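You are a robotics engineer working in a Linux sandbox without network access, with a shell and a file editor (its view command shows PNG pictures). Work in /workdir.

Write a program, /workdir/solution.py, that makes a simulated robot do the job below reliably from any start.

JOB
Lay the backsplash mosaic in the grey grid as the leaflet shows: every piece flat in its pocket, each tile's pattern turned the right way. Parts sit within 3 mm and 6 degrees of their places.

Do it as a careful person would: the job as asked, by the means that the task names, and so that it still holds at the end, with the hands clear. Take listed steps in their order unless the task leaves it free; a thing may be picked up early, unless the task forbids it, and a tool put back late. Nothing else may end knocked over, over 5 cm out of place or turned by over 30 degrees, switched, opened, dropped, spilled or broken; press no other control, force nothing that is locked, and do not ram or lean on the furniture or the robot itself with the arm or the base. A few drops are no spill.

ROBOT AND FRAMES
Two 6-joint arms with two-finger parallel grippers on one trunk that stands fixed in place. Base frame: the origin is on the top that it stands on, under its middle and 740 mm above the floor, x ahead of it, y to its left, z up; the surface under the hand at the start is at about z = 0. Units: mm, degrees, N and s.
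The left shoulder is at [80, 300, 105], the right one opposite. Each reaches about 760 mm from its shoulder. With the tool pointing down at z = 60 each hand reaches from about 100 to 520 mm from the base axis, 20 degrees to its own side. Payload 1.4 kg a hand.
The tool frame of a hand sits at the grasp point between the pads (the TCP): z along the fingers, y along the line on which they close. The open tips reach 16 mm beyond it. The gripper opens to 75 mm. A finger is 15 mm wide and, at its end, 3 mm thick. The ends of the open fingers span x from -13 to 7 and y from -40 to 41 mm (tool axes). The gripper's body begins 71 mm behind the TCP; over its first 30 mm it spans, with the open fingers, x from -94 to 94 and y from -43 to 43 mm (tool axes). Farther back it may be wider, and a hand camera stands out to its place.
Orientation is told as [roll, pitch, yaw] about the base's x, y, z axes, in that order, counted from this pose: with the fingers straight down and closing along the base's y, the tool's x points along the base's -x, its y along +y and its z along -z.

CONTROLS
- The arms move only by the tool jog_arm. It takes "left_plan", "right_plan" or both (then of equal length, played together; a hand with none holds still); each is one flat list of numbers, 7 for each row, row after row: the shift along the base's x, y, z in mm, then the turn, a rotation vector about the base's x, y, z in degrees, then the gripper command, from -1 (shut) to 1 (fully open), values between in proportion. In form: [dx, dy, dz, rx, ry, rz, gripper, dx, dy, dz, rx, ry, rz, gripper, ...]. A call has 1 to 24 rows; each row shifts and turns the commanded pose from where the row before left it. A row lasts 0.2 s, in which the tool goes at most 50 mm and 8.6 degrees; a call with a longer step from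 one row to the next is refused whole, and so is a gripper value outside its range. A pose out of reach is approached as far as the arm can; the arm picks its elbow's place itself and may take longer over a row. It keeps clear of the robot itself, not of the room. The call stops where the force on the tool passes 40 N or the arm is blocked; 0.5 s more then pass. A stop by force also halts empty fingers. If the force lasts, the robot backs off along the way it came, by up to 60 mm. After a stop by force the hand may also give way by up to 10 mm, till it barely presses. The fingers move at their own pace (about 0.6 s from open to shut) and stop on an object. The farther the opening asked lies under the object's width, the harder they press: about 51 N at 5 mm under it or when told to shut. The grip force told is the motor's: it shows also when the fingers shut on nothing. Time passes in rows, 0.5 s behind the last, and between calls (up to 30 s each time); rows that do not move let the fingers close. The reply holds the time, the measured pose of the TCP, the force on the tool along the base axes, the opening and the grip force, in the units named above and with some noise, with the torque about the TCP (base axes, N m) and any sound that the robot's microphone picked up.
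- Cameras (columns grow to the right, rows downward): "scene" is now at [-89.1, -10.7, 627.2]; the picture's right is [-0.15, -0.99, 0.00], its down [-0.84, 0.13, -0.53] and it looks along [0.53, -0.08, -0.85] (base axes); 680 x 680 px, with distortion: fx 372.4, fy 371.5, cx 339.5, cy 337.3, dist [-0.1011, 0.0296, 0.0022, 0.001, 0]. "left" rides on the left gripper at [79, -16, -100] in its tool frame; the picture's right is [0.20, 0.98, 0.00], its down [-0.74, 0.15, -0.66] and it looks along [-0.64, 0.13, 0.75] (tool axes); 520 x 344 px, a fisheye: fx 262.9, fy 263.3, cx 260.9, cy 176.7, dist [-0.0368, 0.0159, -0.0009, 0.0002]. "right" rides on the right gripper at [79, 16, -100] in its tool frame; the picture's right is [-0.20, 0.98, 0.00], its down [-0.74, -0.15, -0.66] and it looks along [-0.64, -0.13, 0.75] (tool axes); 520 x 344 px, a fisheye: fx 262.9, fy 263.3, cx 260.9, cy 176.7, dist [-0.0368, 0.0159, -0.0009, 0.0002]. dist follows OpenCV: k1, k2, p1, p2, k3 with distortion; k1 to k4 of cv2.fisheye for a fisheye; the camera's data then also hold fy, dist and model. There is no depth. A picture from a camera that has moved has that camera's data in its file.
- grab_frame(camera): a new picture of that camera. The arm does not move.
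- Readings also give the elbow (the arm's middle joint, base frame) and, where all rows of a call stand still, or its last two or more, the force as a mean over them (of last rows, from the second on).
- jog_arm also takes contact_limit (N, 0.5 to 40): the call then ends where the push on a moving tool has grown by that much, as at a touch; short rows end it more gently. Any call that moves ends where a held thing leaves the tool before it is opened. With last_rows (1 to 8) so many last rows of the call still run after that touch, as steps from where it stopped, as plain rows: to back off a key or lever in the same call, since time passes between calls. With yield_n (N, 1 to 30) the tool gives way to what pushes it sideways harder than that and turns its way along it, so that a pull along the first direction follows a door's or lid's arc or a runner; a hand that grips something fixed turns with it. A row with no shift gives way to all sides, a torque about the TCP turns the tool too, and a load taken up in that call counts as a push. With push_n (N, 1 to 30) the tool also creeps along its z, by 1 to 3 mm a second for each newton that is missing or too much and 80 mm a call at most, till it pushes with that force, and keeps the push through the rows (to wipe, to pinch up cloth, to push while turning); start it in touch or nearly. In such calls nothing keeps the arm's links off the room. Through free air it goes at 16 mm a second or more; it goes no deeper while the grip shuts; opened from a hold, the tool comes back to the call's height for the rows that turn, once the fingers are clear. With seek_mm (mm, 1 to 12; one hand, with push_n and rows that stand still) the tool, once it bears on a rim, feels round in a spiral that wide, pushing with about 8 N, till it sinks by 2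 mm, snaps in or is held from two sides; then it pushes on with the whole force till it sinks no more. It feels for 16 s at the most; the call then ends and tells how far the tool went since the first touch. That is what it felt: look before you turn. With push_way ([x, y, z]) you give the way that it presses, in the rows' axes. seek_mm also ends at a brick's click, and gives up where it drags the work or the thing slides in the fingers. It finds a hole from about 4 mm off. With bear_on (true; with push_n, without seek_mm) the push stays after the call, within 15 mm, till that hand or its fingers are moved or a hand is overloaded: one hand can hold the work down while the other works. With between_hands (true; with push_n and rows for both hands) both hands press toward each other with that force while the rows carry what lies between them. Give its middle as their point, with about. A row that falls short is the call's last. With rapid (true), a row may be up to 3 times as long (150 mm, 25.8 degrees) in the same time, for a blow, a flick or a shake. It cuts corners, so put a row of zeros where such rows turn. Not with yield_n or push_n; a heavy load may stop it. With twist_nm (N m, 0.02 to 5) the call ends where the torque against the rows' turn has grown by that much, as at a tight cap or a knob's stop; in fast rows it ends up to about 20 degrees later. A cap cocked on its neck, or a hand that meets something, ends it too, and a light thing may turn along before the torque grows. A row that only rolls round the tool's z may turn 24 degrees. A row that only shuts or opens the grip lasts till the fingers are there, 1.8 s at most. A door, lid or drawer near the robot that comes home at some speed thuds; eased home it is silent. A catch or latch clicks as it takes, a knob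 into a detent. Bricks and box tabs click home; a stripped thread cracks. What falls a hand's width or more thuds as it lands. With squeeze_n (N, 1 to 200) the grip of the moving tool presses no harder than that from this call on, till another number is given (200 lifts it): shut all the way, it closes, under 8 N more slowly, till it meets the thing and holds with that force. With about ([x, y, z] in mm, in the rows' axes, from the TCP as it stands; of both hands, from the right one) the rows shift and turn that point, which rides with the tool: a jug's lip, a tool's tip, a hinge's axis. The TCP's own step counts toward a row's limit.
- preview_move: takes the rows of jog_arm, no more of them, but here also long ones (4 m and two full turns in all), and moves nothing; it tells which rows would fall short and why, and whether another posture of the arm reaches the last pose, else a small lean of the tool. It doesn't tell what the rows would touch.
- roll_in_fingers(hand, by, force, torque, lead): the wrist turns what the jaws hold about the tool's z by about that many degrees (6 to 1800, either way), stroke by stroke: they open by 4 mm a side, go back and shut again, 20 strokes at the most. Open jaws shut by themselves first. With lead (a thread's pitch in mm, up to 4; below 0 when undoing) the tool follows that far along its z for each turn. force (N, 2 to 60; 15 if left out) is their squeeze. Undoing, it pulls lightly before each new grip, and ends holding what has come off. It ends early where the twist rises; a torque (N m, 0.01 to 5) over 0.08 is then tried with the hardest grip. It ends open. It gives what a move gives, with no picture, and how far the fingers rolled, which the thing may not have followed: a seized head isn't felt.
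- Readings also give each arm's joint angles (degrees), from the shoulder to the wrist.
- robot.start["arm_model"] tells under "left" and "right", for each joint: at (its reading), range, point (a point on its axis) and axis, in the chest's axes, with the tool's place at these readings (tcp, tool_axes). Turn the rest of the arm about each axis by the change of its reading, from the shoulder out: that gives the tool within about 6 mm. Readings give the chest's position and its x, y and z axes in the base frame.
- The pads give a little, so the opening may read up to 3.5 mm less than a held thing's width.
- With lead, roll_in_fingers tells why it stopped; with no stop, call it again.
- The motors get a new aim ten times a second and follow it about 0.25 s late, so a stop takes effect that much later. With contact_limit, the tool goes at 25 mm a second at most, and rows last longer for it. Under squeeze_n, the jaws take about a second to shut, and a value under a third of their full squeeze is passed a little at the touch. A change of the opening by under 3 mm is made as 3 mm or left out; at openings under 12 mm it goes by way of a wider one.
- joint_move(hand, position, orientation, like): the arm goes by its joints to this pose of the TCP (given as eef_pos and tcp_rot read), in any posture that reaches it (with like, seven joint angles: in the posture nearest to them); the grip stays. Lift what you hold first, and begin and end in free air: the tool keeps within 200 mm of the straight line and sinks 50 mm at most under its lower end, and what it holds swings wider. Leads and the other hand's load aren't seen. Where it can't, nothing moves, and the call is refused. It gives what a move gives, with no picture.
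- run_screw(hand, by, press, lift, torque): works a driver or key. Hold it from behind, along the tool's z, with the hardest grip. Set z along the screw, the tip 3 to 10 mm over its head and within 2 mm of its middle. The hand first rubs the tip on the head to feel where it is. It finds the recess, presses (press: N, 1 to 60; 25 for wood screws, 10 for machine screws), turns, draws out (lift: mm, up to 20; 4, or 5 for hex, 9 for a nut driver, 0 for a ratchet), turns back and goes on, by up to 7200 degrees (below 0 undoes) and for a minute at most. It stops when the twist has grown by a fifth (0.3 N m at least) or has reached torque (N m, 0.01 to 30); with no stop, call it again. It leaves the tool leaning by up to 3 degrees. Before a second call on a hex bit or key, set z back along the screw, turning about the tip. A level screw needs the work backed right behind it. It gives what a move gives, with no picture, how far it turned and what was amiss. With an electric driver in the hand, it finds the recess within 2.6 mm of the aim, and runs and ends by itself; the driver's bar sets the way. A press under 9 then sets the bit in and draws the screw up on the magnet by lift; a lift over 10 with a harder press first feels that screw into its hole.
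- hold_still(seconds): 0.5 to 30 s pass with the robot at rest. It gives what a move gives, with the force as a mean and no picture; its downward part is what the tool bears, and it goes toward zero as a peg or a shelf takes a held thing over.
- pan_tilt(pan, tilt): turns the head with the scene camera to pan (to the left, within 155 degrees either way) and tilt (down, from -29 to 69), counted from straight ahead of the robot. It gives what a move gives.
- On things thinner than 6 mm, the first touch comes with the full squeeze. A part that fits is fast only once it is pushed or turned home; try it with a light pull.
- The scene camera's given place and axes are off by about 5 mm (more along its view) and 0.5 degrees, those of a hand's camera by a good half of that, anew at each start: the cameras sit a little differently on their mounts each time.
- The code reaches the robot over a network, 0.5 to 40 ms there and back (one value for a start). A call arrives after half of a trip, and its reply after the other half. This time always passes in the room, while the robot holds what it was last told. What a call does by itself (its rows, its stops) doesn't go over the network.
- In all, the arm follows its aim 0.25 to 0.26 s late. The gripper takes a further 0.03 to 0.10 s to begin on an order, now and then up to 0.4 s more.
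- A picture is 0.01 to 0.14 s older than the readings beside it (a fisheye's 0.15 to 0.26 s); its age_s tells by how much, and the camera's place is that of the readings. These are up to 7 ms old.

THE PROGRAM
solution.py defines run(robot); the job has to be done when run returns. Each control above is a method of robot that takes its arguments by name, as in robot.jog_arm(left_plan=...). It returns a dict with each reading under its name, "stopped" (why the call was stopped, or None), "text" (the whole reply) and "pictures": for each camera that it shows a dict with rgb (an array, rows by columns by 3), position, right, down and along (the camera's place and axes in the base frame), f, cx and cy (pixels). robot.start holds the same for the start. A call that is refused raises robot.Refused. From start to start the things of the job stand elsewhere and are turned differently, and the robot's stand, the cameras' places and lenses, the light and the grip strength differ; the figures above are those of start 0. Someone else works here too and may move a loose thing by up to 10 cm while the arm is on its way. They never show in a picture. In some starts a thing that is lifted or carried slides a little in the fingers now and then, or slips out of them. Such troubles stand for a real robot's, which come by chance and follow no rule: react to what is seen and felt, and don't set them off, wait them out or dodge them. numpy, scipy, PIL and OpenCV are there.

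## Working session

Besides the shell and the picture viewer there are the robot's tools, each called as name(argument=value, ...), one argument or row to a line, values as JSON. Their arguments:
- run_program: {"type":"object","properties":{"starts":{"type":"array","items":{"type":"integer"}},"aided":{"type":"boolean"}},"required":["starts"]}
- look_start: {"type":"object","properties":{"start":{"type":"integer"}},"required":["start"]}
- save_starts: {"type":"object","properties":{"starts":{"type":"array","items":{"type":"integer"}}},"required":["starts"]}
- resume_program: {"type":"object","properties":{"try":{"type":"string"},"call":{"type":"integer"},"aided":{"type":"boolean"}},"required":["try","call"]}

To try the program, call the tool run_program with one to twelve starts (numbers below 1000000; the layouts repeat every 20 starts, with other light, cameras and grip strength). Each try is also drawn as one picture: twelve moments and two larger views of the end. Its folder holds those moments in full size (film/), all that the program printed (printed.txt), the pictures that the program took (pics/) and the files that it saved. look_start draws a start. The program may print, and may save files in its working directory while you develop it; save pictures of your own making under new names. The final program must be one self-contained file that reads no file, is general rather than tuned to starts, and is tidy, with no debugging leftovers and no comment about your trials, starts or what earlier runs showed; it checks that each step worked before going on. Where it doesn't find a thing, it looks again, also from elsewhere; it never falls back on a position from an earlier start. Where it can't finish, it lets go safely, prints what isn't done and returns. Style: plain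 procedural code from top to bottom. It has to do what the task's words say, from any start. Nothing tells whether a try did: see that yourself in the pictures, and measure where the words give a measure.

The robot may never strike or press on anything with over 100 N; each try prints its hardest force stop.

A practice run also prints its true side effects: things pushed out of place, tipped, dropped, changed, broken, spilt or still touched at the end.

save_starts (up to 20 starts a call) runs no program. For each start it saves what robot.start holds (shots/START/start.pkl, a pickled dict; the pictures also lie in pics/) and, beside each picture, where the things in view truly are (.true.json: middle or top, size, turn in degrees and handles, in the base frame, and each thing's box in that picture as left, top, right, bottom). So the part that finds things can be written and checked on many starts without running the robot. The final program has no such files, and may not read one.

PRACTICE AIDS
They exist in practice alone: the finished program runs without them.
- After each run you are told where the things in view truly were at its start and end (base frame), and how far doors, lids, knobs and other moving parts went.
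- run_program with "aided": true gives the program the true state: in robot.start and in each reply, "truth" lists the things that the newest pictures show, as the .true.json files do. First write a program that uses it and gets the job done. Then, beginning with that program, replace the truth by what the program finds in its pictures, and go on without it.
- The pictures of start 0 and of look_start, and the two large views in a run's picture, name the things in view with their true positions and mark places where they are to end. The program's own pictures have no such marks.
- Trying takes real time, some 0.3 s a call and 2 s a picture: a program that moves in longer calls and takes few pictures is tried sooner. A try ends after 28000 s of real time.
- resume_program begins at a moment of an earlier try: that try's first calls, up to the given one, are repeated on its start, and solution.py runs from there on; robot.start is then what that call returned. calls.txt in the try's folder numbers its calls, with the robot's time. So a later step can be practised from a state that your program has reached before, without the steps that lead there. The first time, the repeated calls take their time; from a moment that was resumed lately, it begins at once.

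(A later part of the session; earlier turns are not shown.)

```bash
cd /workdir; cat src/c_arm.py
```

```text
# ---------------------------------------------------------------- the arms

def make_arm(start, name):
    """An arm's state. Its errors are: 7 links by 6, sag and slack of 6 joints, and 6 that hold only locally."""
    model, chest = start['arm_model'][name], np.array(start['chest position'])
    home = pose_with_axes(chest + model['tcp'], model['tool_axes'])
    axes = unit(np.array(model['axis'])[JOINTS])
    sigmas = np.r_[8, 8, 8, 1.5, 1.5, 1.5, np.tile([2, 2, 2, 1.5, 1.5, 1.5], 6), [1] * 6, [0.06] * 6, [0] * 6]
    arm = dict(name=name, side=1 if name == 'left' else -1, home=home, axes=axes,
               points=np.vstack([chest + np.array(model['point'])[JOINTS], home[:3, 3]]),
               at=np.array(model['at'])[JOINTS], limits=np.array(model['range'])[JOINTS],
               senses=np.sign([axes[0, 2], -axes[5] @ home[:3, 2]]), covariance=spread(*sigmas),
               play=np.zeros(6), bias=np.zeros(6), opening=OPEN, held=None, mount=None, parked=False, ready=False)
    arm['limits'][2, 0] += 12
    set_errors(arm, np.r_[np.zeros(48), [0.08] * 6, np.zeros(6)])
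    take_readings(arm, start)
    arm['aim'], arm['q_seen'], arm['command'] = arm['q'], arm['q'], chain(arm, arm['q'])[0]
    return arm


def set_errors(arm, errors):
    links = errors[:42].reshape(7, 6) + np.outer(np.arange(7) == 6, errors[54:])
    arm['errors'], arm['links'] = errors, [motion_about(p, e) for p, e in zip(arm['points'], links)]


def chain(arm, q, links=(np.eye(4),) * 7):
    """The tool's pose at these joint angles, and how it changes with the joints and with the links' errors."""
    turns = Rotation.from_rotvec(arm['axes'] * np.radians(q - arm['at'])[:, None]).as_matrix()
    joints = np.tile(np.eye(4), (6, 1, 1))
    joints[:, :3, :3] = turns
    joints[:, :3, 3] = arm['points'][:6] - np.einsum('kij,kj->ki', turns, arm['points'][:6])
    frames = [links[0]]
    for joint, link in zip(joints, links[1:]):
        frames.append(frames[-1] @ joint @ link)
    pose, frames = frames[-1] @ arm['home'], np.array(frames)
    axes = frames[:, :3, :3].transpose(0, 2, 1)
    levers = pose[:3, 3] - np.einsum('kij,kj->ki', frames[:, :3, :3], arm['points']) - frames[:, :3, 3]
    by_links = np.zeros((7, 6, 6))
    by_links[:, :3, :3] = by_links[:, 3:, 3:] = axes
    by_links[:, 3:, :3] = np.radians(np.cross(axes, levers[:, None]))
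    by_joints = np.einsum('kij,ki->jk', by_links[:6, 3:], arm['axes'])
    return pose, by_joints, by_links.reshape(42, 6).T


def true_chain(arm, q, play=np.zeros(6)):
    """Like chain, for the arm as calibrated; the last part is how the pose changes with all the errors."""
    load, errors = chain(arm, q)[1][2] / 5, arm['errors']
    pose, by_joints, by_links = chain(arm, q + errors[42:48] * load - errors[48:54] * play, arm['links'])
    return pose, by_joints, np.c_[by_links, by_joints * load, -by_joints * play, by_links[:, 36:]]


def tool_pose(arm):
    return true_chain(arm, arm['q'], arm['play'])[0]


def solve(arm, goal, q=None, model=true_chain):
    """The joint angles for a pose of the tool, or None."""
    if q is None:
        x, y = goal[:2, 3] - arm['points'][0, :2]
        bearing = np.degrees(np.arctan2(y, x))
        roll = wrapped(np.degrees(np.arctan2(-goal[0, 1], goal[1, 1])) - bearing)
        q = np.array([bearing * arm['senses'][0], 25, 80, 70, 90, roll * arm['senses'][1]])
    for _ in range(15):
        pose, by_joints, _ = model(arm, q)
        error = difference(goal, pose)
        if np.abs(error).max() < 0.01:
            return q
        step = np.linalg.solve(by_joints.T @ by_joints + 1e-4 * np.eye(6), by_joints.T @ error)
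        q = q + step * min(1, 25 / np.abs(step).max())
    return None


def nearest(arm, goal, q, limits):
    """Joint angles near q and within these limits for a pose of the tool. If there are none, its turn gives way."""
    weights = np.diag([1, 1, 1, 0.2, 0.2, 0.2])
    for _ in range(5):
        pose, by_joints, _ = true_chain(arm, q)
        wanted = np.r_[weights @ difference(goal, pose), np.zeros(6)]
        q = q + lsq_linear(np.vstack([weights @ by_joints, 0.05 * np.eye(6)]), wanted, limits.T - q, 'bvls').x
    return q


def take_readings(arm, reply):
    """Note where the arm stands. The pose is told more finely than the joint angles, so they are taken from it."""
    name = arm['name']
    pose = pose_of(reply[name + '_eef_pos'])
    pose[:3, :3] = Rotation.from_euler('xyz', reply[name + '_tcp_rot'], degrees=True).as_matrix() @ DOWN
    coarse = np.array(reply[name + '_joint angles'])[JOINTS]
    fine = solve(arm, pose, coarse, chain)
    arm['q'], arm['gap'] = coarse if fine is None else fine, reply[name + '_finger_gap']


def rows_through(arm, aims):
    """The plan of a jog through these joint angles, and the pose that it leaves commanded.

    The robot rounds each row, so the rows are rounded here and the rest is carried over.
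    """
    command, rows = arm['command'], []
    for q in aims:
        row = difference(chain(arm, q)[0], command).round(1)
        command = motion_about(command[:3, 3], row) @ command
        rows += [*map(float, row), float(2 * arm['opening'] / OPEN - 1)]
    return {arm['name'] + '_plan': rows}, command


def jog(job, arm, aims, rest):
    """Command these joint angles and rest for some rows. False if the arm was stopped or fell short."""
    steps = [arm['aim']]
    for q in aims:
        row = difference(chain(arm, q)[0], chain(arm, steps[-1])[0])
        count = int(max(np.linalg.norm(row[:3]) / 30, np.linalg.norm(row[3:]) / 7)) + 1
        steps += list(np.linspace(steps[-1], q, count + 1)[1:])
    steps += [steps[-1]] * rest
    for first in range(1, len(steps), 24):
        part, before = steps[first:first + 24], arm['q']
        plan, command = rows_through(arm, part)
        try:
            reply = job['robot'].jog_arm(**plan)
        except job['robot'].Refused:
            print('   REFUSED', plan)  # DEBUG
            return False
        take_readings(arm, reply)
        # A call that ends early leaves the arm commanded to where it stands.
        ended = reply['stopped'] or 'out of reach' in reply['text']
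        arrived = not ended and np.abs(part[-1] - arm['q']).max() < 5
        note_jog(arm, before, part, reply, arrived)  # DEBUG
        # The slack in each joint lies to the side that the joint last came from.
        for q in part if arrived else ():
            follower = np.clip(before, q - 1.5 * LAG, q + 1.5 * LAG)
            arm['play'], before = np.clip(arm['play'] + (follower - before) / 0.1, -1, 1), follower
        arm['play'] = np.clip(arm['play'] + (arm['q'] - before) / 0.3, -1, 1)
        arm['aim'], arm['command'] = (arm['q'], chain(arm, arm['q'])[0]) if ended else (part[-1], command)
        arm['parked'] = False
        if not arrived:
            break
    if arm['held']:
        arm['held']['pose'] = tool_pose(arm) @ inverse(arm['held']['grip'])
    return arrived


def anchor(job, arm):
    """Command the present aim outright. Jogs only add up, and each one that ends early leaves a little doubt."""
    pose = chain(arm, arm['aim'])[0]
    turn = Rotation.from_matrix(pose[:3, :3] @ DOWN).as_euler('xyz', degrees=True)
    try:
        reply = job['robot'].joint_move(hand=arm['name'], position=pose[:3, 3].tolist(), orientation=turn.tolist(),
                                        like=np.insert(arm['aim'], 2, 0).tolist())
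    except job['robot'].Refused:
        print('   ANCHOR REFUSED')  # DEBUG
        return
    take_readings(arm, reply)
    arm['command'] = pose


def corners_of(kind):
    """A piece's four lower corners, in its own frame."""
    return np.array([(i / 2, j / 2, -1) for i in (-1, 1) for j in (-1, 1)]) * SIZE[kind]


@lru_cache(64)
def hand_points(gap):
    """Points all over the fingers' slides, the gripper's body and the camera, in tool axes."""
    parts = (np.array(FINGER_SLIDE) + (0, gap / 2, 0), np.array(HAND_BODY))
    return np.vstack([filled(np.vstack([part, part * (1, -1, 1)]), 7) for part in parts])


def intrusion(job, tool, gap):
    """How far the hand reaches into the room that is kept free before the leaflet and beside it."""
    if len(job['things']) < 2:
        return -np.inf
    depths = []
    for points, before, beside in ((hand_points(gap), 8, 10), (np.vstack(finger_hulls(gap)), 6, 6)):
        _, y, z = apply(inverse(job['things'][1]['pose']) @ tool, points).T
        depths.append(np.minimum(before - z, np.maximum(beside + LEAFLET[1] - np.abs(y), -40 - z)).max())
    return max(depths)


def headroom(job, points):
    """The least height of these points over whatever may lie about beyond the ends of the board."""
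    beyond = np.abs(apply(inverse(job['things'][0]['pose']), points)[:, 1]) - BOARD_OUTSIDE[1] if job['things'] else np.inf
    return np.min(points[:, 2] - np.minimum(3 * (beyond - 15), CLUTTER))


def foot_room(arm, tool):
    """How much room the camera and the gripper's flanks and slides have to spare from the arm's own foot."""
    parts = ((79, -16 * arm['side'], -100), (0, 42, -45), (0, -42, -45), (-100, 40, -60), (-100, -40, -60))
    parts = apply(tool, parts) - np.r_[arm['points'][0, :2], 105]
    return np.linalg.norm(np.maximum(parts, (-np.inf, -np.inf, 0)), axis=1).min() - 95


def strain(job, arm, tool, gap):
    """How awkward a pose of the tool is for the arm: infinite if it is out of reach or the hand has no room."""
    if np.linalg.norm(tool[:2, 3] - arm['points'][0, :2]) > 620:
        return np.inf
    if headroom(job, apply(tool, np.vstack([hand_points(gap), *finger_hulls(gap)]))) < 0:
        return np.inf
    low = apply(tool, hand_points(gap))
    low = low[low[:, 2] < 50]
    if len(low) and np.min(low[:, 2] - heights_under(low, job['things'])) < 6:
        return np.inf
    crowding = intrusion(job, tool, gap)
    q = solve(arm, tool) if crowding < 6 else None
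    if q is None:
        return np.inf
    room = np.minimum(q - arm['limits'][:, 0], arm['limits'][:, 1] - q)
    if room.min() < 3:
        return np.inf
    nearness = np.maximum([q[2] - 132, -foot_room(arm, tool), crowding + 12, crowding], 0) @ (0.3, 0.6, 0.3, 3)
    return np.sum((np.array([10, 10, 30, 6, 10, 10]) / room) ** 2) + nearness


def drawn_off(poses, needed, ways):
    """These poses shifted by at least what each needs, with more at either end so that the hand backs away first."""
    rows, ways = np.arange(len(poses)), np.broadcast_to(ways, (len(poses), 3))
    backs = (np.clip(needed, 0, 150) - 8 * np.abs(rows - rows[:, None])).max(1)
    steps = [(0, back) for back in np.arange(0, backs[0], 10)] + list(enumerate(backs))
    steps += [(-1, back) for back in np.arange(0, backs[-1], 8)[::-1]]
    return [pose_of(back * ways[row]) @ poses[row] for row, back in steps]


def detour(job, arm, poses):
    """These poses led clear of the arm's foot, of the leaflet, and of what lies about beside the board."""
    points, held = np.vstack([hand_points(arm['opening']), *finger_hulls(arm['opening'])]), arm['held']
    if held:
        points = np.vstack([points, apply(inverse(held['grip']), corners_of(held['kind']))])
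    rooms = np.array([foot_room(arm, pose) for pose in poses])
    outward = unit(np.array([pose[:3, 3] - arm['points'][0] for pose in poses]) * (1, 1, 0))
    poses = drawn_off(poses, 1.2 * (min(15, rooms[0], rooms[-1]) - rooms), outward)
    if job['things']:
        to_leaflet = inverse(job['things'][1]['pose'])
        needed = [min(120, 28 - 1.2 * apply(to_leaflet @ pose, points)[:, 2].min()) for pose in poses]
        poses = drawn_off(poses, needed, (-1, 0, 0))
    return drawn_off(poses, [-headroom(job, apply(pose, points)) for pose in poses], (0, 0, 1))


def route(job, arm, goal):
    """Joint angles, row by row, that swing the tool round the arm's foot to the goal; None if there are none."""
    here, end, foot = tool_pose(arm), solve(arm, goal), np.r_[arm['points'][0, :2], 0]
    if end is None:
        return None
    swing = (end - arm['q'])[[0, 5]] @ arm['senses']
    rest = difference(pose_of(turn=(0, 0, -swing)) @ goal, here)[3:]
    polar = [np.array([np.arctan2(y, x), np.hypot(x, y), z]) for x, y, z in (here[:3, 3] - foot, goal[:3, 3] - foot)]
    span = max(np.linalg.norm(goal[:3, 3] - here[:3, 3]) / 20, (here[2, 3] - goal[2, 3]) / 8,
               (abs(swing) + np.linalg.norm(rest)) / 5.5)
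    poses, path = [], [arm['q']]
    for share in np.linspace(0, 1, int(span + 2.7)):
        share -= 0.07 * np.sin(2 * np.pi * share)
        angle, radius, height = polar[0] + share * (polar[1] - polar[0])
        pose = pose_of(turn=(0, 0, share * swing)) @ pose_of(turn=share * rest) @ here
        pose[:3, 3] = foot + (radius * np.cos(angle), radius * np.sin(angle), height)
        poses.append(pose)
    wide_move = np.linalg.norm((goal - here)[:2, 3]) > 30 or abs(swing) > 10
    if wide_move and min(here[2, 3], goal[2, 3]) > 58:
        poses = detour(job, arm, poses)
    limits = arm['limits'] + (1.5, -1.5)
    limits[2, 0] = max(limits[2, 0], min(35, arm['q'][2], end[2]))
    for pose in poses[1:-1]:
        path.append(nearest(arm, pose, path[-1], limits))
    return path[1:] + [np.clip(end, *limits.T)]


def move(job, arm, goal, opening=None, rest=0):
    """Take the tool to a pose, to within a millimetre or two."""
    arm['opening'] = arm['opening'] if opening is None else opening
    path = route(job, arm, goal)
    if path is None:
        return False
    last_leg = path[-1] - ([arm['q']] * 3 + path)[-4]
    lead = arm['bias'] * 0.5 + np.clip(last_leg / 0.3, -1, 1) * LAG
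    return jog(job, arm, [q + lead for q in path], rest)


def settle(job, arm, goal, within):
    """Come down onto a pose close by; False if something is in the way.

    The joints always come from the same side, so that friction always costs the same.
    """
    q = solve(arm, goal, arm['q'])
    if q is None:
        return False
    by_joints = chain(arm, q)[1]
    up = np.linalg.solve(by_joints, (0, 0, 4, 0, 0, 0))
    way = -np.sign(up)
    # The foot and the wrist come from opposite sides, so that the tool hardly strays sideways.
    way[[0, 4, 5]] = 1, -np.sign(by_joints[:3, 0] @ by_joints[:3, 4]), 1
    back = -way * np.maximum(np.abs(up), 2.5 * LAG + 0.25)
    amiss = 0
    for attempt in range(10):
        aim = q + way * (LAG + arm['errors'][48:54]) + arm['bias']
        if not jog(job, arm, [aim + share * back for share in (1, 1, 0.6, 0.25, 0)], 2):
            return False
        arm['play'] = way
        error = difference(goal, tool_pose(arm))
        note_settle(arm, q, way, error)  # DEBUG
        amiss = amiss + 1 if error[2] < -2 or np.linalg.norm(error[:2]) > 4 else 0
        if amiss > 1 or error[2] < -5 or np.linalg.norm(error[:2]) > 6:
            jog(job, arm, [aim + back], 1)
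            return False
        step = np.clip(np.linalg.solve(by_joints, error), -0.4, 0.4)
        arm['bias'] = np.clip(arm['bias'] + (0.5 if attempt else 0.4) * step, -1, 1)
        if np.abs(error / (1, 1, 1.8, 1.2, 1.2, 0.9)).max() < within * (1 + 0.08 * attempt):
            break
    return True


def set_fingers(job, arm, opening):
    arm['opening'] = opening
    return jog(job, arm, [arm['aim']], 2)


def pointing_down(place, yaw, lean=0):
    """A pose of the tool. With a positive lean the fingers point to the camera's side."""
    pose = level_pose(place, yaw) @ pose_of(turn=(0, lean, 0))
    pose[:3, :3] = pose[:3, :3] @ DOWN
    return pose


def rise(job, arm, height):
    """Lift the tool straight up to at least this height."""
    here = tool_pose(arm)
    return here[2, 3] > height - 3 or move(job, arm, raised(here, height - here[2, 3]))


def park(job, arm):
    """Swing the arm out to its own side, clear of the work and of the head's view."""
    yaw = 110 * arm['side']
    place = apply(level_pose(arm['points'][0] * (1, 1, 0), yaw), (300, 0, CLUTTER + 35))
    for height in (100, 140):
        if not arm['parked']:
            rise(job, arm, height)
            arm['parked'] = move(job, arm, pointing_down(place, yaw, -20), OPEN)


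def make_room(job, arm):
    for other in job['arms']:
        if other is not arm:
            park(job, other)


def take_picture(job, camera):
    reply = job['robot'].grab_frame(camera=camera)
    view = view_of(reply['pictures'][camera])
    view['truth'] = job['truth'] = reply.get('truth')  # DEBUG
    job['shots'] = view['number'] = job.get('shots', 0) + 1  # DEBUG
    return view


def landmarks(job):
    """The indices of the grid and of the tiles and strips that lie in it."""
    return [i for i, thing in enumerate(job['things']) if i == 0 or thing.get('pocket') and thing['kind'] not in CORNERS]


def look(job, arm):
    """A picture of the hand's camera, after which the arm's calibration is renewed on what shows of the grid."""
    view = take_picture(job, arm['name'])
    mask_hand(view, arm['mount'], arm['gap'])
    view['located'] = recalibrate(job, arm, view, 0.65) or recalibrate(job, arm, view, 0.7, 3)
    if arm['held']:
        arm['held']['pose'] = tool_pose(arm) @ inverse(arm['held']['grip'])
    return view


def recalibrate(job, arm, view, needed, doubt=0):
    """One step of a Kalman filter on the arm's errors. Sets the view's pose; False if the grid wasn't made out."""
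    kept = np.r_[np.ones(54), [0.9 * np.exp(-np.abs(arm['q'] - arm['q_seen']).max() / 8)] * 6]
    set_errors(arm, arm['errors'] * kept)
    local = np.r_[np.zeros(54), [0.7] * 3, [0.15] * 3]
    arm['covariance'] = arm['covariance'] * np.outer(kept, kept) + spread(*local * np.sqrt(1 - kept ** 2))
    arm['q_seen'], covariance = arm['q'], arm['covariance'] + spread(*2 * doubt * local)
    pose, _, by_errors = true_chain(arm, arm['q'], arm['play'])
    view['pose'], expected = pose @ arm['mount'], by_errors @ covariance @ by_errors.T
    sigma = np.sqrt(np.diag(expected))
    reaches = [r for r in (40, 28, 18, 10) if r < 4 * sigma[:3].max() + 8 * sigma[3:].max()] + [6, 3, 2]
    best = None
    for x, y in ((0, 0), (1, 1), (1, -1), (-1, 1), (-1, -1)):
        start = 1.3 * sigma * (x, y, 0, 0, 0, 0)
        fit = align_things([view], job['things'], landmarks(job), pose[:3, 3], expected, reaches, start)
        if fit and fit['count'] > 70 and (not best or fit['share'] > best['share']):
            best = fit
        if not fit or fit['share'] > 0.85 or len(reaches) == 3:
            break
    note('grid', view, best or fit, job, arm)  # DEBUG
    if not best or best['share'] < needed:
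        return False
    gain = covariance @ by_errors.T @ np.linalg.inv(expected)
    arm['covariance'] = covariance - gain @ (expected - best['covariance']) @ gain.T
    for _ in range(3):
        set_errors(arm, arm['errors'] + gain @ difference(inverse(best['motion']) @ pose, tool_pose(arm)))
    view['pose'] = tool_pose(arm) @ arm['mount']
    return True


def tour(job, arm, count):
    """Take the hand to so many places from which its camera sees the grid, and halt at each."""
    grid, side = job['things'][0]['pose'], arm['side']
    stations = ((0, 20, 115, 0, -10), (-30, 70, 90, -45, -5), (20, 90, 95, -90, -15), (50, 40, 85, 10, -15),
                (-50, 0, 80, -20, 0), (-10, 60, 100, 40, -5), (0, 100, 110, -60, -20), (-40, 100, 100, 0, -10))
    make_room(job, arm)
    rise(job, arm, 75)
    for x, y, z, yaw, lean in stations:
        place = apply(grid, (x, side * y, 0)) * (1, 1, 0) + (0, 0, z)
        poses = [pointing_down(place + (0, side * out, 0), side * yaw, lean) for out in range(0, 151, 30)]
        poses = [pose for pose in poses if strain(job, arm, pose, OPEN) < 12]
        if poses and count and move(job, arm, poses[0], OPEN, 3):
            count -= 1
            yield


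def calibrate(job, arm):
    """Look at the grid from several sides; find the camera's place on the hand and the arm's errors."""
    shots = [(take_picture(job, arm['name']), arm['q'], arm['play']) for _ in tour(job, arm, 6)]
    if len(shots) < 3:
        return False
    view, q, _ = shots[0]
    nominal = inverse(chain(arm, q)[0]) @ view['pose']
    steady = dict(view, image=np.median([shot[0]['image'] for shot in shots], axis=0))
    mounts = (find_mount(picture, nominal) for picture in [steady] + [shot[0] for shot in shots])
    arm['mount'] = next((mount for mount in mounts if mount is not None), nominal)
    # A view that was matched wrongly makes the others fail, so each is tried as the first.
    trials = []
    for first in range(len(shots)):
        trial, left = dict(arm), shots[first:] + shots[:first]
        for shot in left * 2:
            view, trial['q'], trial['play'] = shot
            mask_hand(view, arm['mount'], OPEN)
            if any(shot is other for other in left) and recalibrate(job, trial, view, 0.8):
                left = [other for other in left if other is not shot]
        trials.append((len(left), first, trial))
        if not left:
            break
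    unmatched, _, trial = min(trials)
    arm.update(trial, q=arm['q'], play=arm['play'])
    print('calibrated', arm['name'], [t[0] for t in trials], len(shots), difference(arm['mount'], nominal))  # DEBUG
    return len(shots) - unmatched >= 3
```

```bash
cd /workdir; sed -n 1,400p src/d_job.py
```

```text
# ---------------------------------------------------------------- finding the things

def pieces(job):
    return job['things'][2:]


def upright(kind):
    return 'corner' if kind in CORNERS else kind


def loose(job, kind=None):
    return [piece for piece in pieces(job) if not piece['pocket'] and kind in (None, upright(piece['kind']))]


def others(job, piece):
    return [thing for thing in job['things'] if thing is not piece]


def missing(job, kind):
    return sum(p['kind'] == kind for p in job['pockets']) - sum(upright(p['kind']) == kind for p in pieces(job))


def give_up_on(job, piece):
    """Forget a piece that isn't where it seemed to be, and distrust that place."""
    job['doubts'].append((upright(piece['kind']), piece['pose'][:2, 3]))
    job['things'] = others(job, piece)


def overlap(a, b):
    """The larger of the shares by which two pieces cover each other, seen from above."""
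    def covered(one, other):
        points = apply(inverse(other['pose']) @ one['pose'], footprint(one['kind']))
        return np.mean((np.abs(points[:, :2]) < np.array(SIZE[other['kind']][:2]) / 2 + 3).all(1))

    return max(covered(a, b), covered(b, a))


def in_grid(job, piece):
    points = apply(inverse(job['things'][0]['pose']) @ piece['pose'], footprint(piece['kind']))
    return (np.abs(points[:, :2]) < GRID_OUTSIDE).all(1).any()


def ready_arms(job):
    return [arm for arm in job['arms'] if arm['ready']]


def head_views(job):
    """Pictures of the head's camera: first as it stood at the start, then turned to either side."""
    make_room(job, None)
    pan, tilt = job['robot'].start['head pan, tilt']
    for turn in (0, -25, 25):
        job['robot'].pan_tilt(pan=pan + turn, tilt=tilt)
        job['robot'].hold_still(seconds=0.5)
        view = take_picture(job, 'scene')
        if job['things']:
            fit = align_things([view], job['things'], landmarks(job), view['pose'][:3, 3],
                               spread(6, 6, 6, 0.6, 0.6, 0.6), (8, 5, 3, 2))
            note('head', view, fit, job)  # DEBUG
            if fit and fit['share'] > 0.6:
                view['pose'] = inverse(fit['motion']) @ view['pose']
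        yield view


def hand_views(job):
    """Pictures of the hands' cameras from all over the board."""
    for arm in ready_arms(job):
        make_room(job, arm)
        rise(job, arm, 120)
        for x, y in ((-90, 400), (90, 400), (90, 230), (-90, 230), (-90, 50), (90, 50)):
            place = apply(job['things'][0]['pose'], (x, y * arm['side'], 120 - FLOOR))
            poses = [pointing_down(place, yaw, -20) for yaw in range(-90, 91, 30)]
            pose = min(poses, key=lambda pose: strain(job, arm, pose, OPEN))
            if strain(job, arm, pose, OPEN) < 12 and move(job, arm, pose, OPEN, 2):
                yield look(job, arm)


def find_grid(job):
    """Find the grid and the leaflet that leans behind it."""
    for view in head_views(job):
        for score, pose in search(view, 'grid', np.array([300, 0, FLOOR]), 300)[:1]:
            fit = align_things([view], [dict(kind='grid', pose=pose)], [0], pose[:3, 3],
                               spread(8, 8, 8, 0.3, 0.3, 3), (5, 3, 2, 2))
            if score < 0.6 or not fit or fit['share'] < 0.6:
                continue
            # The camera's place is least sure along its view; the grid's known height settles it.
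            seen, along = fit['motion'] @ pose, view['pose'][:3, 2]
            grid = level_pose(seen[:3, 3] + along * (FLOOR - seen[2, 3]) / along[2], yaw_of(seen))
            view['pose'], leaflets = grid @ inverse(seen) @ view['pose'], []
            for y in range(-120, 121, 40):
                foot = grid @ pose_of((BOARD_OUTSIDE[0] + 18, y, LEAFLET_FOOT - FLOOR), (0, -LEAFLET_TILT, 0))
                guess = foot @ pose_of((LEAFLET[0], 0, 0))
                fit = align_things([view], [dict(kind='leaflet', pose=guess)], [0], guess[:3, 3],
                                   spread(20, 30, 0.1, 0.1, 0.1, 2), (14, 8, 4, 3, 2))
                leaflets += [(fit['share'], fit['motion'] @ guess)] if fit else []
            share, leaflet = max(leaflets, key=lambda match: match[0], default=(0, None))
            print('grid', grid[:3, 3], yaw_of(grid), 'leaflet', share, apply(inverse(grid) @ leaflet, (-150, 0, 0)))  # DEBUG
            if share > 0.3:
                job['things'] = [dict(kind='grid', pose=grid), dict(kind='leaflet', pose=leaflet)]
                return True
    return False


def spot_pieces(job, view):
    """What may be missing pieces in this picture, as (score, piece)."""
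    grid, leaflet = job['things'][:2]
    eye, found = view['pose'][:3, 3], []
    for kind in (kind for kind in SIZE if missing(job, kind)):
        top = (BOARD if kind == 'corner' else STAND) + SIZE[kind][2] - FLOOR
        for centre in ((x, y, top) for x in (-150, 30, 210) for y in range(-450, 451, 180)):
            for score, pose in search(view, kind, apply(grid['pose'], centre), 92):
                place = apply(inverse(grid['pose']), pose[:3, 3])
                doubts = sum(k == kind and np.linalg.norm(p - pose[:2, 3]) < 20 for k, p in job['doubts'])
                doubts += trace(eye, unit(pose[None, :3, 3] - eye), [leaflet])[0][0] == 0
                doubts += np.sum(np.abs(place[:2]) - BOARD_OUTSIDE > (40, 0))
                if kind == 'corner' and np.max(np.abs(place[:2]) - BOARD_OUTSIDE) > 2:
                    pose[:3, 3] += (pose[:3, 3] - eye) * BOARD / (eye[2] - pose[2, 3])
                found.append((score - 0.1 * doubts, dict(kind=kind, pose=pose, pocket=None, tried=[], examined=False)))
    return found


def collect(job, found, needed):
    """Take on the best of these as the missing pieces, unless their place is taken."""
    for score, piece in sorted(found, key=lambda match: -match[0]):
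        clash = any(overlap(piece, p) > (0.3 if not p['pocket'] or COLOUR[p['kind']] == COLOUR[piece['kind']] else 0.9)
                    for p in pieces(job))
        if score > needed and missing(job, piece['kind']) and not clash:
            job['things'].append(piece)
            print('  survey', piece['kind'], round(score, 2), piece['pose'][:2, 3].round(), round(yaw_of(piece['pose'])))  # DEBUG


def survey(job, kinds):
    """Look for the missing pieces of these kinds: with the head's camera, then with those of the hands."""
    found = []
    for views in (head_views, hand_views):
        for view in views(job):
            found += spot_pieces(job, view)
            collect(job, found, 0.68)
            if not any(missing(job, kind) for kind in kinds):
                return
    # Only when everything has been looked at is a poor likeness worth a closer look.
    if ready_arms(job):
        collect(job, [match for match in found if upright(match[1]['kind']) in kinds], 0.55)


def refine(views, things, kind, pose, covariance, reaches=()):
    """Align a piece among these things from this pose on. Gives its pose and the share of its edges that were found."""
    if kind in CORNERS:
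        return note_corner(kind, views, things, pose, align_corner(views, things, kind, pose, covariance))  # DEBUG
        return align_corner(views, things, kind, pose, covariance)
    fit = align_things(views, things + [dict(kind=kind, pose=pose)], [len(things)], pose[:3, 3], covariance, reaches)
    note(kind, views, fit, dict(things=things), start=pose)  # DEBUG
    return (fit['motion'] @ pose, fit['share']) if fit else (pose, 0)


def put_on_ground(view, things, kind, pose, height):
    """A piece's distance is the least sure part of its pose: if it lies about level on something, that settles it.

    In doubt, it is still at the height at which it was last seen.
    """
    eye, choices = view['pose'][:3, 3], []
    for level in (0, BOARD, FLOOR, STAND):
        lift = level + SIZE[kind][2] - pose[2, 3]
        flat = level_pose(pose[:3, 3] + (pose[:3, 3] - eye) * lift / (pose[2, 3] - eye[2]), yaw_of(pose))
        under = np.median(heights_under(apply(flat, footprint(kind)), things))
        if abs(under - (BOARD if level == STAND else level)) < 1:
            choices.append((abs(lift) + 0.4 * abs(flat[2, 3] - height), abs(lift), level, flat))
    _, lift, _, flat = min(choices, default=(0, np.inf, 0, None))
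    if lift > 7 or tilt_of(pose) > 6:
        return pose, 0
    return refine([view], things, kind, flat, spread(2, 2, 0.7 if kind in TILES else 0.2, 0.3, 0.3, 2), (3, 2, 2))


def is_twin(job, piece, pose):
    """Whether what lies at this pose is not this piece, but another one of its colour."""
    return any(overlap(dict(piece, pose=pose), other) > 0.7 for other in others(job, piece)
               if COLOUR[other['kind']] == COLOUR[piece['kind']])


def candidates_in(job, view, piece):
    """The likeliest level poses of a piece in a picture of the hand, at or near where it was last seen."""
    place = piece['pose'][:3, 3]
    matches = [(score - 0.001 * np.linalg.norm(pose[:3, 3] - place), pose)
               for score, pose in search(view, piece['kind'], place, 115) if not is_twin(job, piece, pose)]
    return sorted(matches, key=lambda match: -match[0])[:3]


def mistaken(job, views, piece):
    """Whether the pictures show that what was taken for a strip of one length is something else."""
    kind, pose = piece['kind'], piece['pose']
    if kind not in STRIPS:
        return False
    print('   faults', [strip_faults(view, kind, pose) for view in views], np.array([strip_brightness(view, kind, pose) for view in views]))  # DEBUG
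    if np.mean([strip_brightness(view, kind, pose) for view in views]) < 0.08:
        return True
    return not in_grid(job, piece) and np.mean([strip_faults(view, kind, pose) >= 1 for view in views]) > 0.5


def locate(job, view, piece):
    """Find a piece that lies level in a picture of the hand."""
    kind, things = piece['kind'], others(job, piece)
    for score, guess in candidates_in(job, view, piece):
        free, free_share = refine([view], things, kind, guess, spread(6, 6, 6, 1.5, 1.5, 8), (10, 6, 4, 3, 2, 2))
        pose, share = put_on_ground(view, things, kind, free, piece['pose'][2, 3])
        # Far from the grid the arm's own height is unsure, and a tile is large enough to tell its distance.
        if kind in TILES and tilt_of(free) < 3 and free_share > share + 0.15:
            pose, share = free, free_share
        print('   locate', kind, round(score, 2), round(free_share, 2), difference(free, piece['pose']), free[2, 3].round(1), round(share, 2), pose[2, 3].round(1))  # DEBUG
        if (score > 0.4 and share > max(0.6, free_share - 0.15) and score + share > 1.25
                and not mistaken(job, [view], dict(piece, pose=pose))):
            piece['pose'] = turned_towards(pose, piece['pose'], SYMMETRY[kind])
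            return True
    return False


def look_round(job, arm, place, count):
    """Pictures of a place from up to so many sides."""
    here, stations = tool_pose(arm), []
    for turn in (0, 50, -50, 100, -100, 150, -150):
        yaw = np.degrees(np.arctan2(-here[0, 1], here[1, 1])) + turn
        poses = [(back / 10 + abs(lean) / 10, pointing_down(np.r_[place[0] - back, place[1], max(66, place[2] + 34)], yaw, lean))
                 for back in (0, 40) for lean in (0, -15, 15, -30, 30) if len(stations) < count]
        cost, pose = min(((cost + strain(job, arm, pose, OPEN), pose) for cost, pose in poses
                          if intrusion(job, pose, OPEN) < -8 and foot_room(arm, pose) > 8), key=lambda option: option[0], default=(np.inf, None))
        stations += [(turn, pose)] if cost < 18 else []
    if stations:
        make_room(job, arm)
        rise(job, arm, max(64, place[2] + 30))
    return [look(job, arm) for _, pose in sorted(stations) if move(job, arm, pose, OPEN, 2)]


def corner_fits(views, things, was, pose):
    """Fits of a corner piece that stands or lies on its side, level or tilted. The unlikelier ones are marked down."""
    ground = np.median(heights_under(apply(pose, footprint('corner')), things))
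    for kind, turn in (('corner', 0), ('toppled', 0), ('toppled', 90)):
        doubt = 0.17 * (kind == 'toppled' != was)
        flat = level_pose(np.r_[pose[:2, 3], ground + SIZE[kind][2]], yaw_of(pose) + turn)
        flat, share = refine(views, things, kind, flat, spread(3.5, 3.5, 0.3 if ground == FLOOR else 1.5, 0.1, 0.1, 12))
        yield share - doubt, kind, flat
        for guess in (flat, pose @ level_pose((0, 0, 0), turn)):
            tilted, share = refine(views, things, kind, guess, spread(2.5, 2.5, 2.5, 13, 13, 6))
            yield share - doubt - (0.06 if ground > BOARD else 0.15), kind, tilted


def best_fit(views, things, kind, pose):
    """Fit a piece that may lie anyhow near this pose. Gives the share of its edges that were found, its kind and pose."""
    if kind in CORNERS:
        return max(corner_fits(views, things, kind, pose), key=lambda fit: fit[0])
    changes, fits = np.diag([4, 4, 7, 14, 14, 6]), []
    for change in np.vstack([np.zeros(6), changes, -changes]):
        guess = pose @ pose_of(change[:3], change[3:])
        fitted, share = refine(views, things, kind, guess, spread(4, 4, 4, 7, 7, 6), (7, 5, 3, 2, 2))
        fits.append((share, kind, fitted))
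        if share > 0.85:
            break
    return max(fits, key=lambda fit: fit[0])


def sightings(job, views, piece):
    """Likely poses of a piece, best first. Where two pictures show it, the lines of sight tell its height."""
    seen = [(score, pose, view['pose'][:3, 3]) for view in views for score, pose in candidates_in(job, view, piece)[:2]]
    found = [(score, pose) for score, pose, _ in seen if score > 0.4]
    for (score, pose, eye), (other_score, other, other_eye) in combinations(sorted(seen, key=lambda s: -s[0]), 2):
        rays = np.c_[pose[:3, 3] - eye, other_eye - other[:3, 3]]
        lengths = np.linalg.lstsq(rays, other_eye - eye, rcond=None)[0]
        place, gap = eye + lengths[0] * rays[:, 0], other_eye - eye - rays @ lengths
        if np.linalg.norm(gap) < 5 and 5 < place[2] < 65:
            found.append((score + 0.4 * other_score, level_pose(place + gap / 2, yaw_of(pose))))
    poses = []
    for _, pose in sorted(found, key=lambda match: -match[0]):
        if all(np.abs(difference(pose, turned_towards(p, pose, SYMMETRY[piece['kind']]))).max() > 5 for p in poses):
            poses.append(pose)
    return poses[:4]


def top_first(job, piece, pose):
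    """A toppled piece's new pose, with x pointing to its top. A piece tips over the way it moves, or off the board."""
    grid = job['things'][0]['pose']
    place, inner = apply(inverse(grid), pose[:3, 3])[:2], np.array(BOARD_OUTSIDE) - 10
    way = grid[:3, :2] @ (place - np.clip(place, -inner, inner))
    if piece['kind'] == 'toppled' and piece['examined']:
        way = piece['pose'][:3, 0]
    elif not way.any():
        way = (pose - piece['pose'])[:3, 3]
    return pose @ level_pose((0, 0, 0), 180 * (pose[:3, 0] @ way < 0))


def effort(arm, place):
    return np.linalg.norm(arm['points'][0] - place) + 0.3 * np.linalg.norm(tool_pose(arm)[:3, 3] - place)


def examine(job, piece):
    """Look at a piece from several sides and find how it lies. It is forgotten if it isn't found there or nearby."""
    things = others(job, piece)
    for arm in sorted(ready_arms(job), key=lambda arm: effort(arm, piece['pose'][:3, 3])):
        for _ in range(2):
            views = look_round(job, arm, piece['pose'][:3, 3], 5 if piece['kind'] in CORNERS else 3)
            if len(views) < 2:
                break
            share, kind, pose = best_fit(views, things, piece['kind'], piece['pose'])
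            good = 1.1 if kind in CORNERS else 0.75
            trials = [(views, guess, 0.03) for guess in sightings(job, views, piece)] if share < good else []
            # Far from the grid the pictures may disagree, so that one alone tells more.
            trials += [([view], piece['pose'], 0.2) for view in views if kind not in CORNERS and not view['located']]
            for pictures, guess, doubt in trials:
                if share < good:
                    fit = best_fit(pictures, things, piece['kind'], guess)
                    if fit[0] > share + doubt and not is_twin(job, piece, fit[2]):
                        share, kind, pose = fit
            moved = np.linalg.norm((pose - piece['pose'])[:2, 3])
            print('   examine', kind, round(share, 2), difference(pose, piece['pose']), pose[:3, 3], round(tilt_of(pose), 1), [v['number'] for v in views], [v['located'] for v in views])  # DEBUG
            tell_truth(job, arm, pose, views)  # DEBUG
            if share < 0.45:
                break
            piece.update(kind=kind, pose=top_first(job, piece, pose) if kind == 'toppled' else pose, examined=True)
            if moved < 30:
                if share > 0.6 and not mistaken(job, views, piece):
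                    return True
                break
    give_up_on(job, piece)
    return False


# ---------------------------------------------------------------- choosing piece, arm and grip

def wide(job, kind, tool):
    """The opening at which the fingers leave a piece in full view, or less if the leaflet is too near this grip."""
    gaps = np.linspace(62 if kind in CORNERS else OPEN, SIZE[kind][1] + 14, 4)
    bearable = max(-3, intrusion(job, raised(tool, 14), gaps[-1]) + 1)
    return next(gap for gap in gaps if intrusion(job, raised(tool, 14), gap) <= bearable)


def grip_of(kind, yaw, lean):
    """The tool's pose in a piece's frame. The tips take only its top, and a strip so that an end lies under the camera."""
    depth = (4.0 if kind in TILES else 7.5) - 3.2 * abs(np.sin(np.radians(lean)))
    along = 60 - SIZE[kind][0] / 2 if kind in STRIPS else 0
    return pointing_down(apply(level_pose((0, 0, -depth), yaw), (along, 0, 0)), yaw, lean) @ pose_of(-np.array(TIP))


def tool_on(piece, grip):
    """The tool's pose for a grip. It doesn't follow the sideways tilt of a narrow piece, which the pads will right."""
    tool = piece['pose'] @ grip
    roll = 0 if piece['kind'] in TILES else np.degrees(np.arcsin(tool[2, 1]))
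    return motion_about(apply(tool, TIP), np.r_[0, 0, 0, roll * unit(np.cross((0, 0, 1), tool[:3, 1]))]) @ tool


def finger_room(tool, least, most, things):
    """The least height of the fingers above these things while they move between two openings."""
    points = [(x, side * (gap / 2 + out), z) for side in (-1, 1) for gap in np.linspace(least, most, 4)
              for back, thick, z in ((-8, 4.5, 16), (-15, 6, 6)) for x in np.linspace(back, 7, 5) for out in (1, thick)]
    points = apply(tool, points)
    return np.min(points[:, 2] - heights_under(points, things))


def approach(job, piece, grip):
    """How the fingers get at a piece between its neighbours: the cost, the opening and the tool's pose."""
    width, things, tool = SIZE[piece['kind']][1], others(job, piece), tool_on(piece, grip)
    options = []
    for air in (14, 8, 4):
        lift = max(0, 0.5 - finger_room(tool, width, width + air + 2, things))
        cost = 0.5 * (14 - air) + 2 * lift if lift < (1.5 if piece['kind'] in TILES else 4.6) else np.inf
        options.append((cost, width + air, raised(tool, lift)))
    return min(options, key=lambda option: option[0])


def release_height(job, piece, tool):
    """How far above this pose the tool has to stay for its fingers to open clear of the neighbours."""
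    width = SIZE[piece['kind']][1]
    return max(0, 1 - finger_room(tool, width, width + 8, others(job, piece)))


def grip_costs(job, thing, picking):
    """The cost of each grip (arm, lean, yaw) on a loose piece, or on one at the place where it is let go."""
    kind, costs = thing['kind'], {}
    for yaw, lean in product((0, 90, 180, 270), (0, -7, 7, -14, 14, -22, 22, -30, 30, -38, 38)):
        if SYMMETRY[kind] == 180 and yaw % 180 or kind not in CORNERS and abs(lean) > 30:
            continue
        grip = grip_of(kind, yaw, lean)
        extra, _, tool = approach(job, thing, grip)
        if not picking:
            tool = thing['pose'] @ grip
            extra = 0.3 * release_height(job, thing, tool)
        opening = wide(job, kind, tool)
        for arm in ready_arms(job):
            cost = extra + (lean / 10) ** 2 + 0.2 * (OPEN - opening)
            for height, gap in ((0, SIZE[kind][1] + 14), (14, opening), (HOVER, opening)):
                cost += 0.7 * strain(job, arm, raised(tool, height), gap) if cost < np.inf else 0
            if cost < np.inf:
                costs[arm['name'], lean, yaw] = cost
    return costs


def make_plan(job, cost, piece, key, **goal):
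    """A plan to take a piece with a grip (arm, lean, yaw). What has been tried before is less promising."""
    name, lean, yaw = key
    return dict(goal, cost=cost + 3 * len(piece['tried']) + 6 * piece['tried'].count((name, yaw)), piece=piece,
                tag=(name, lean, yaw, round(float(cost), 1)),  # DEBUG
                key=(name, yaw), grip=grip_of(piece['kind'], yaw, lean),
                arm=next(arm for arm in job['arms'] if arm['name'] == name))
```

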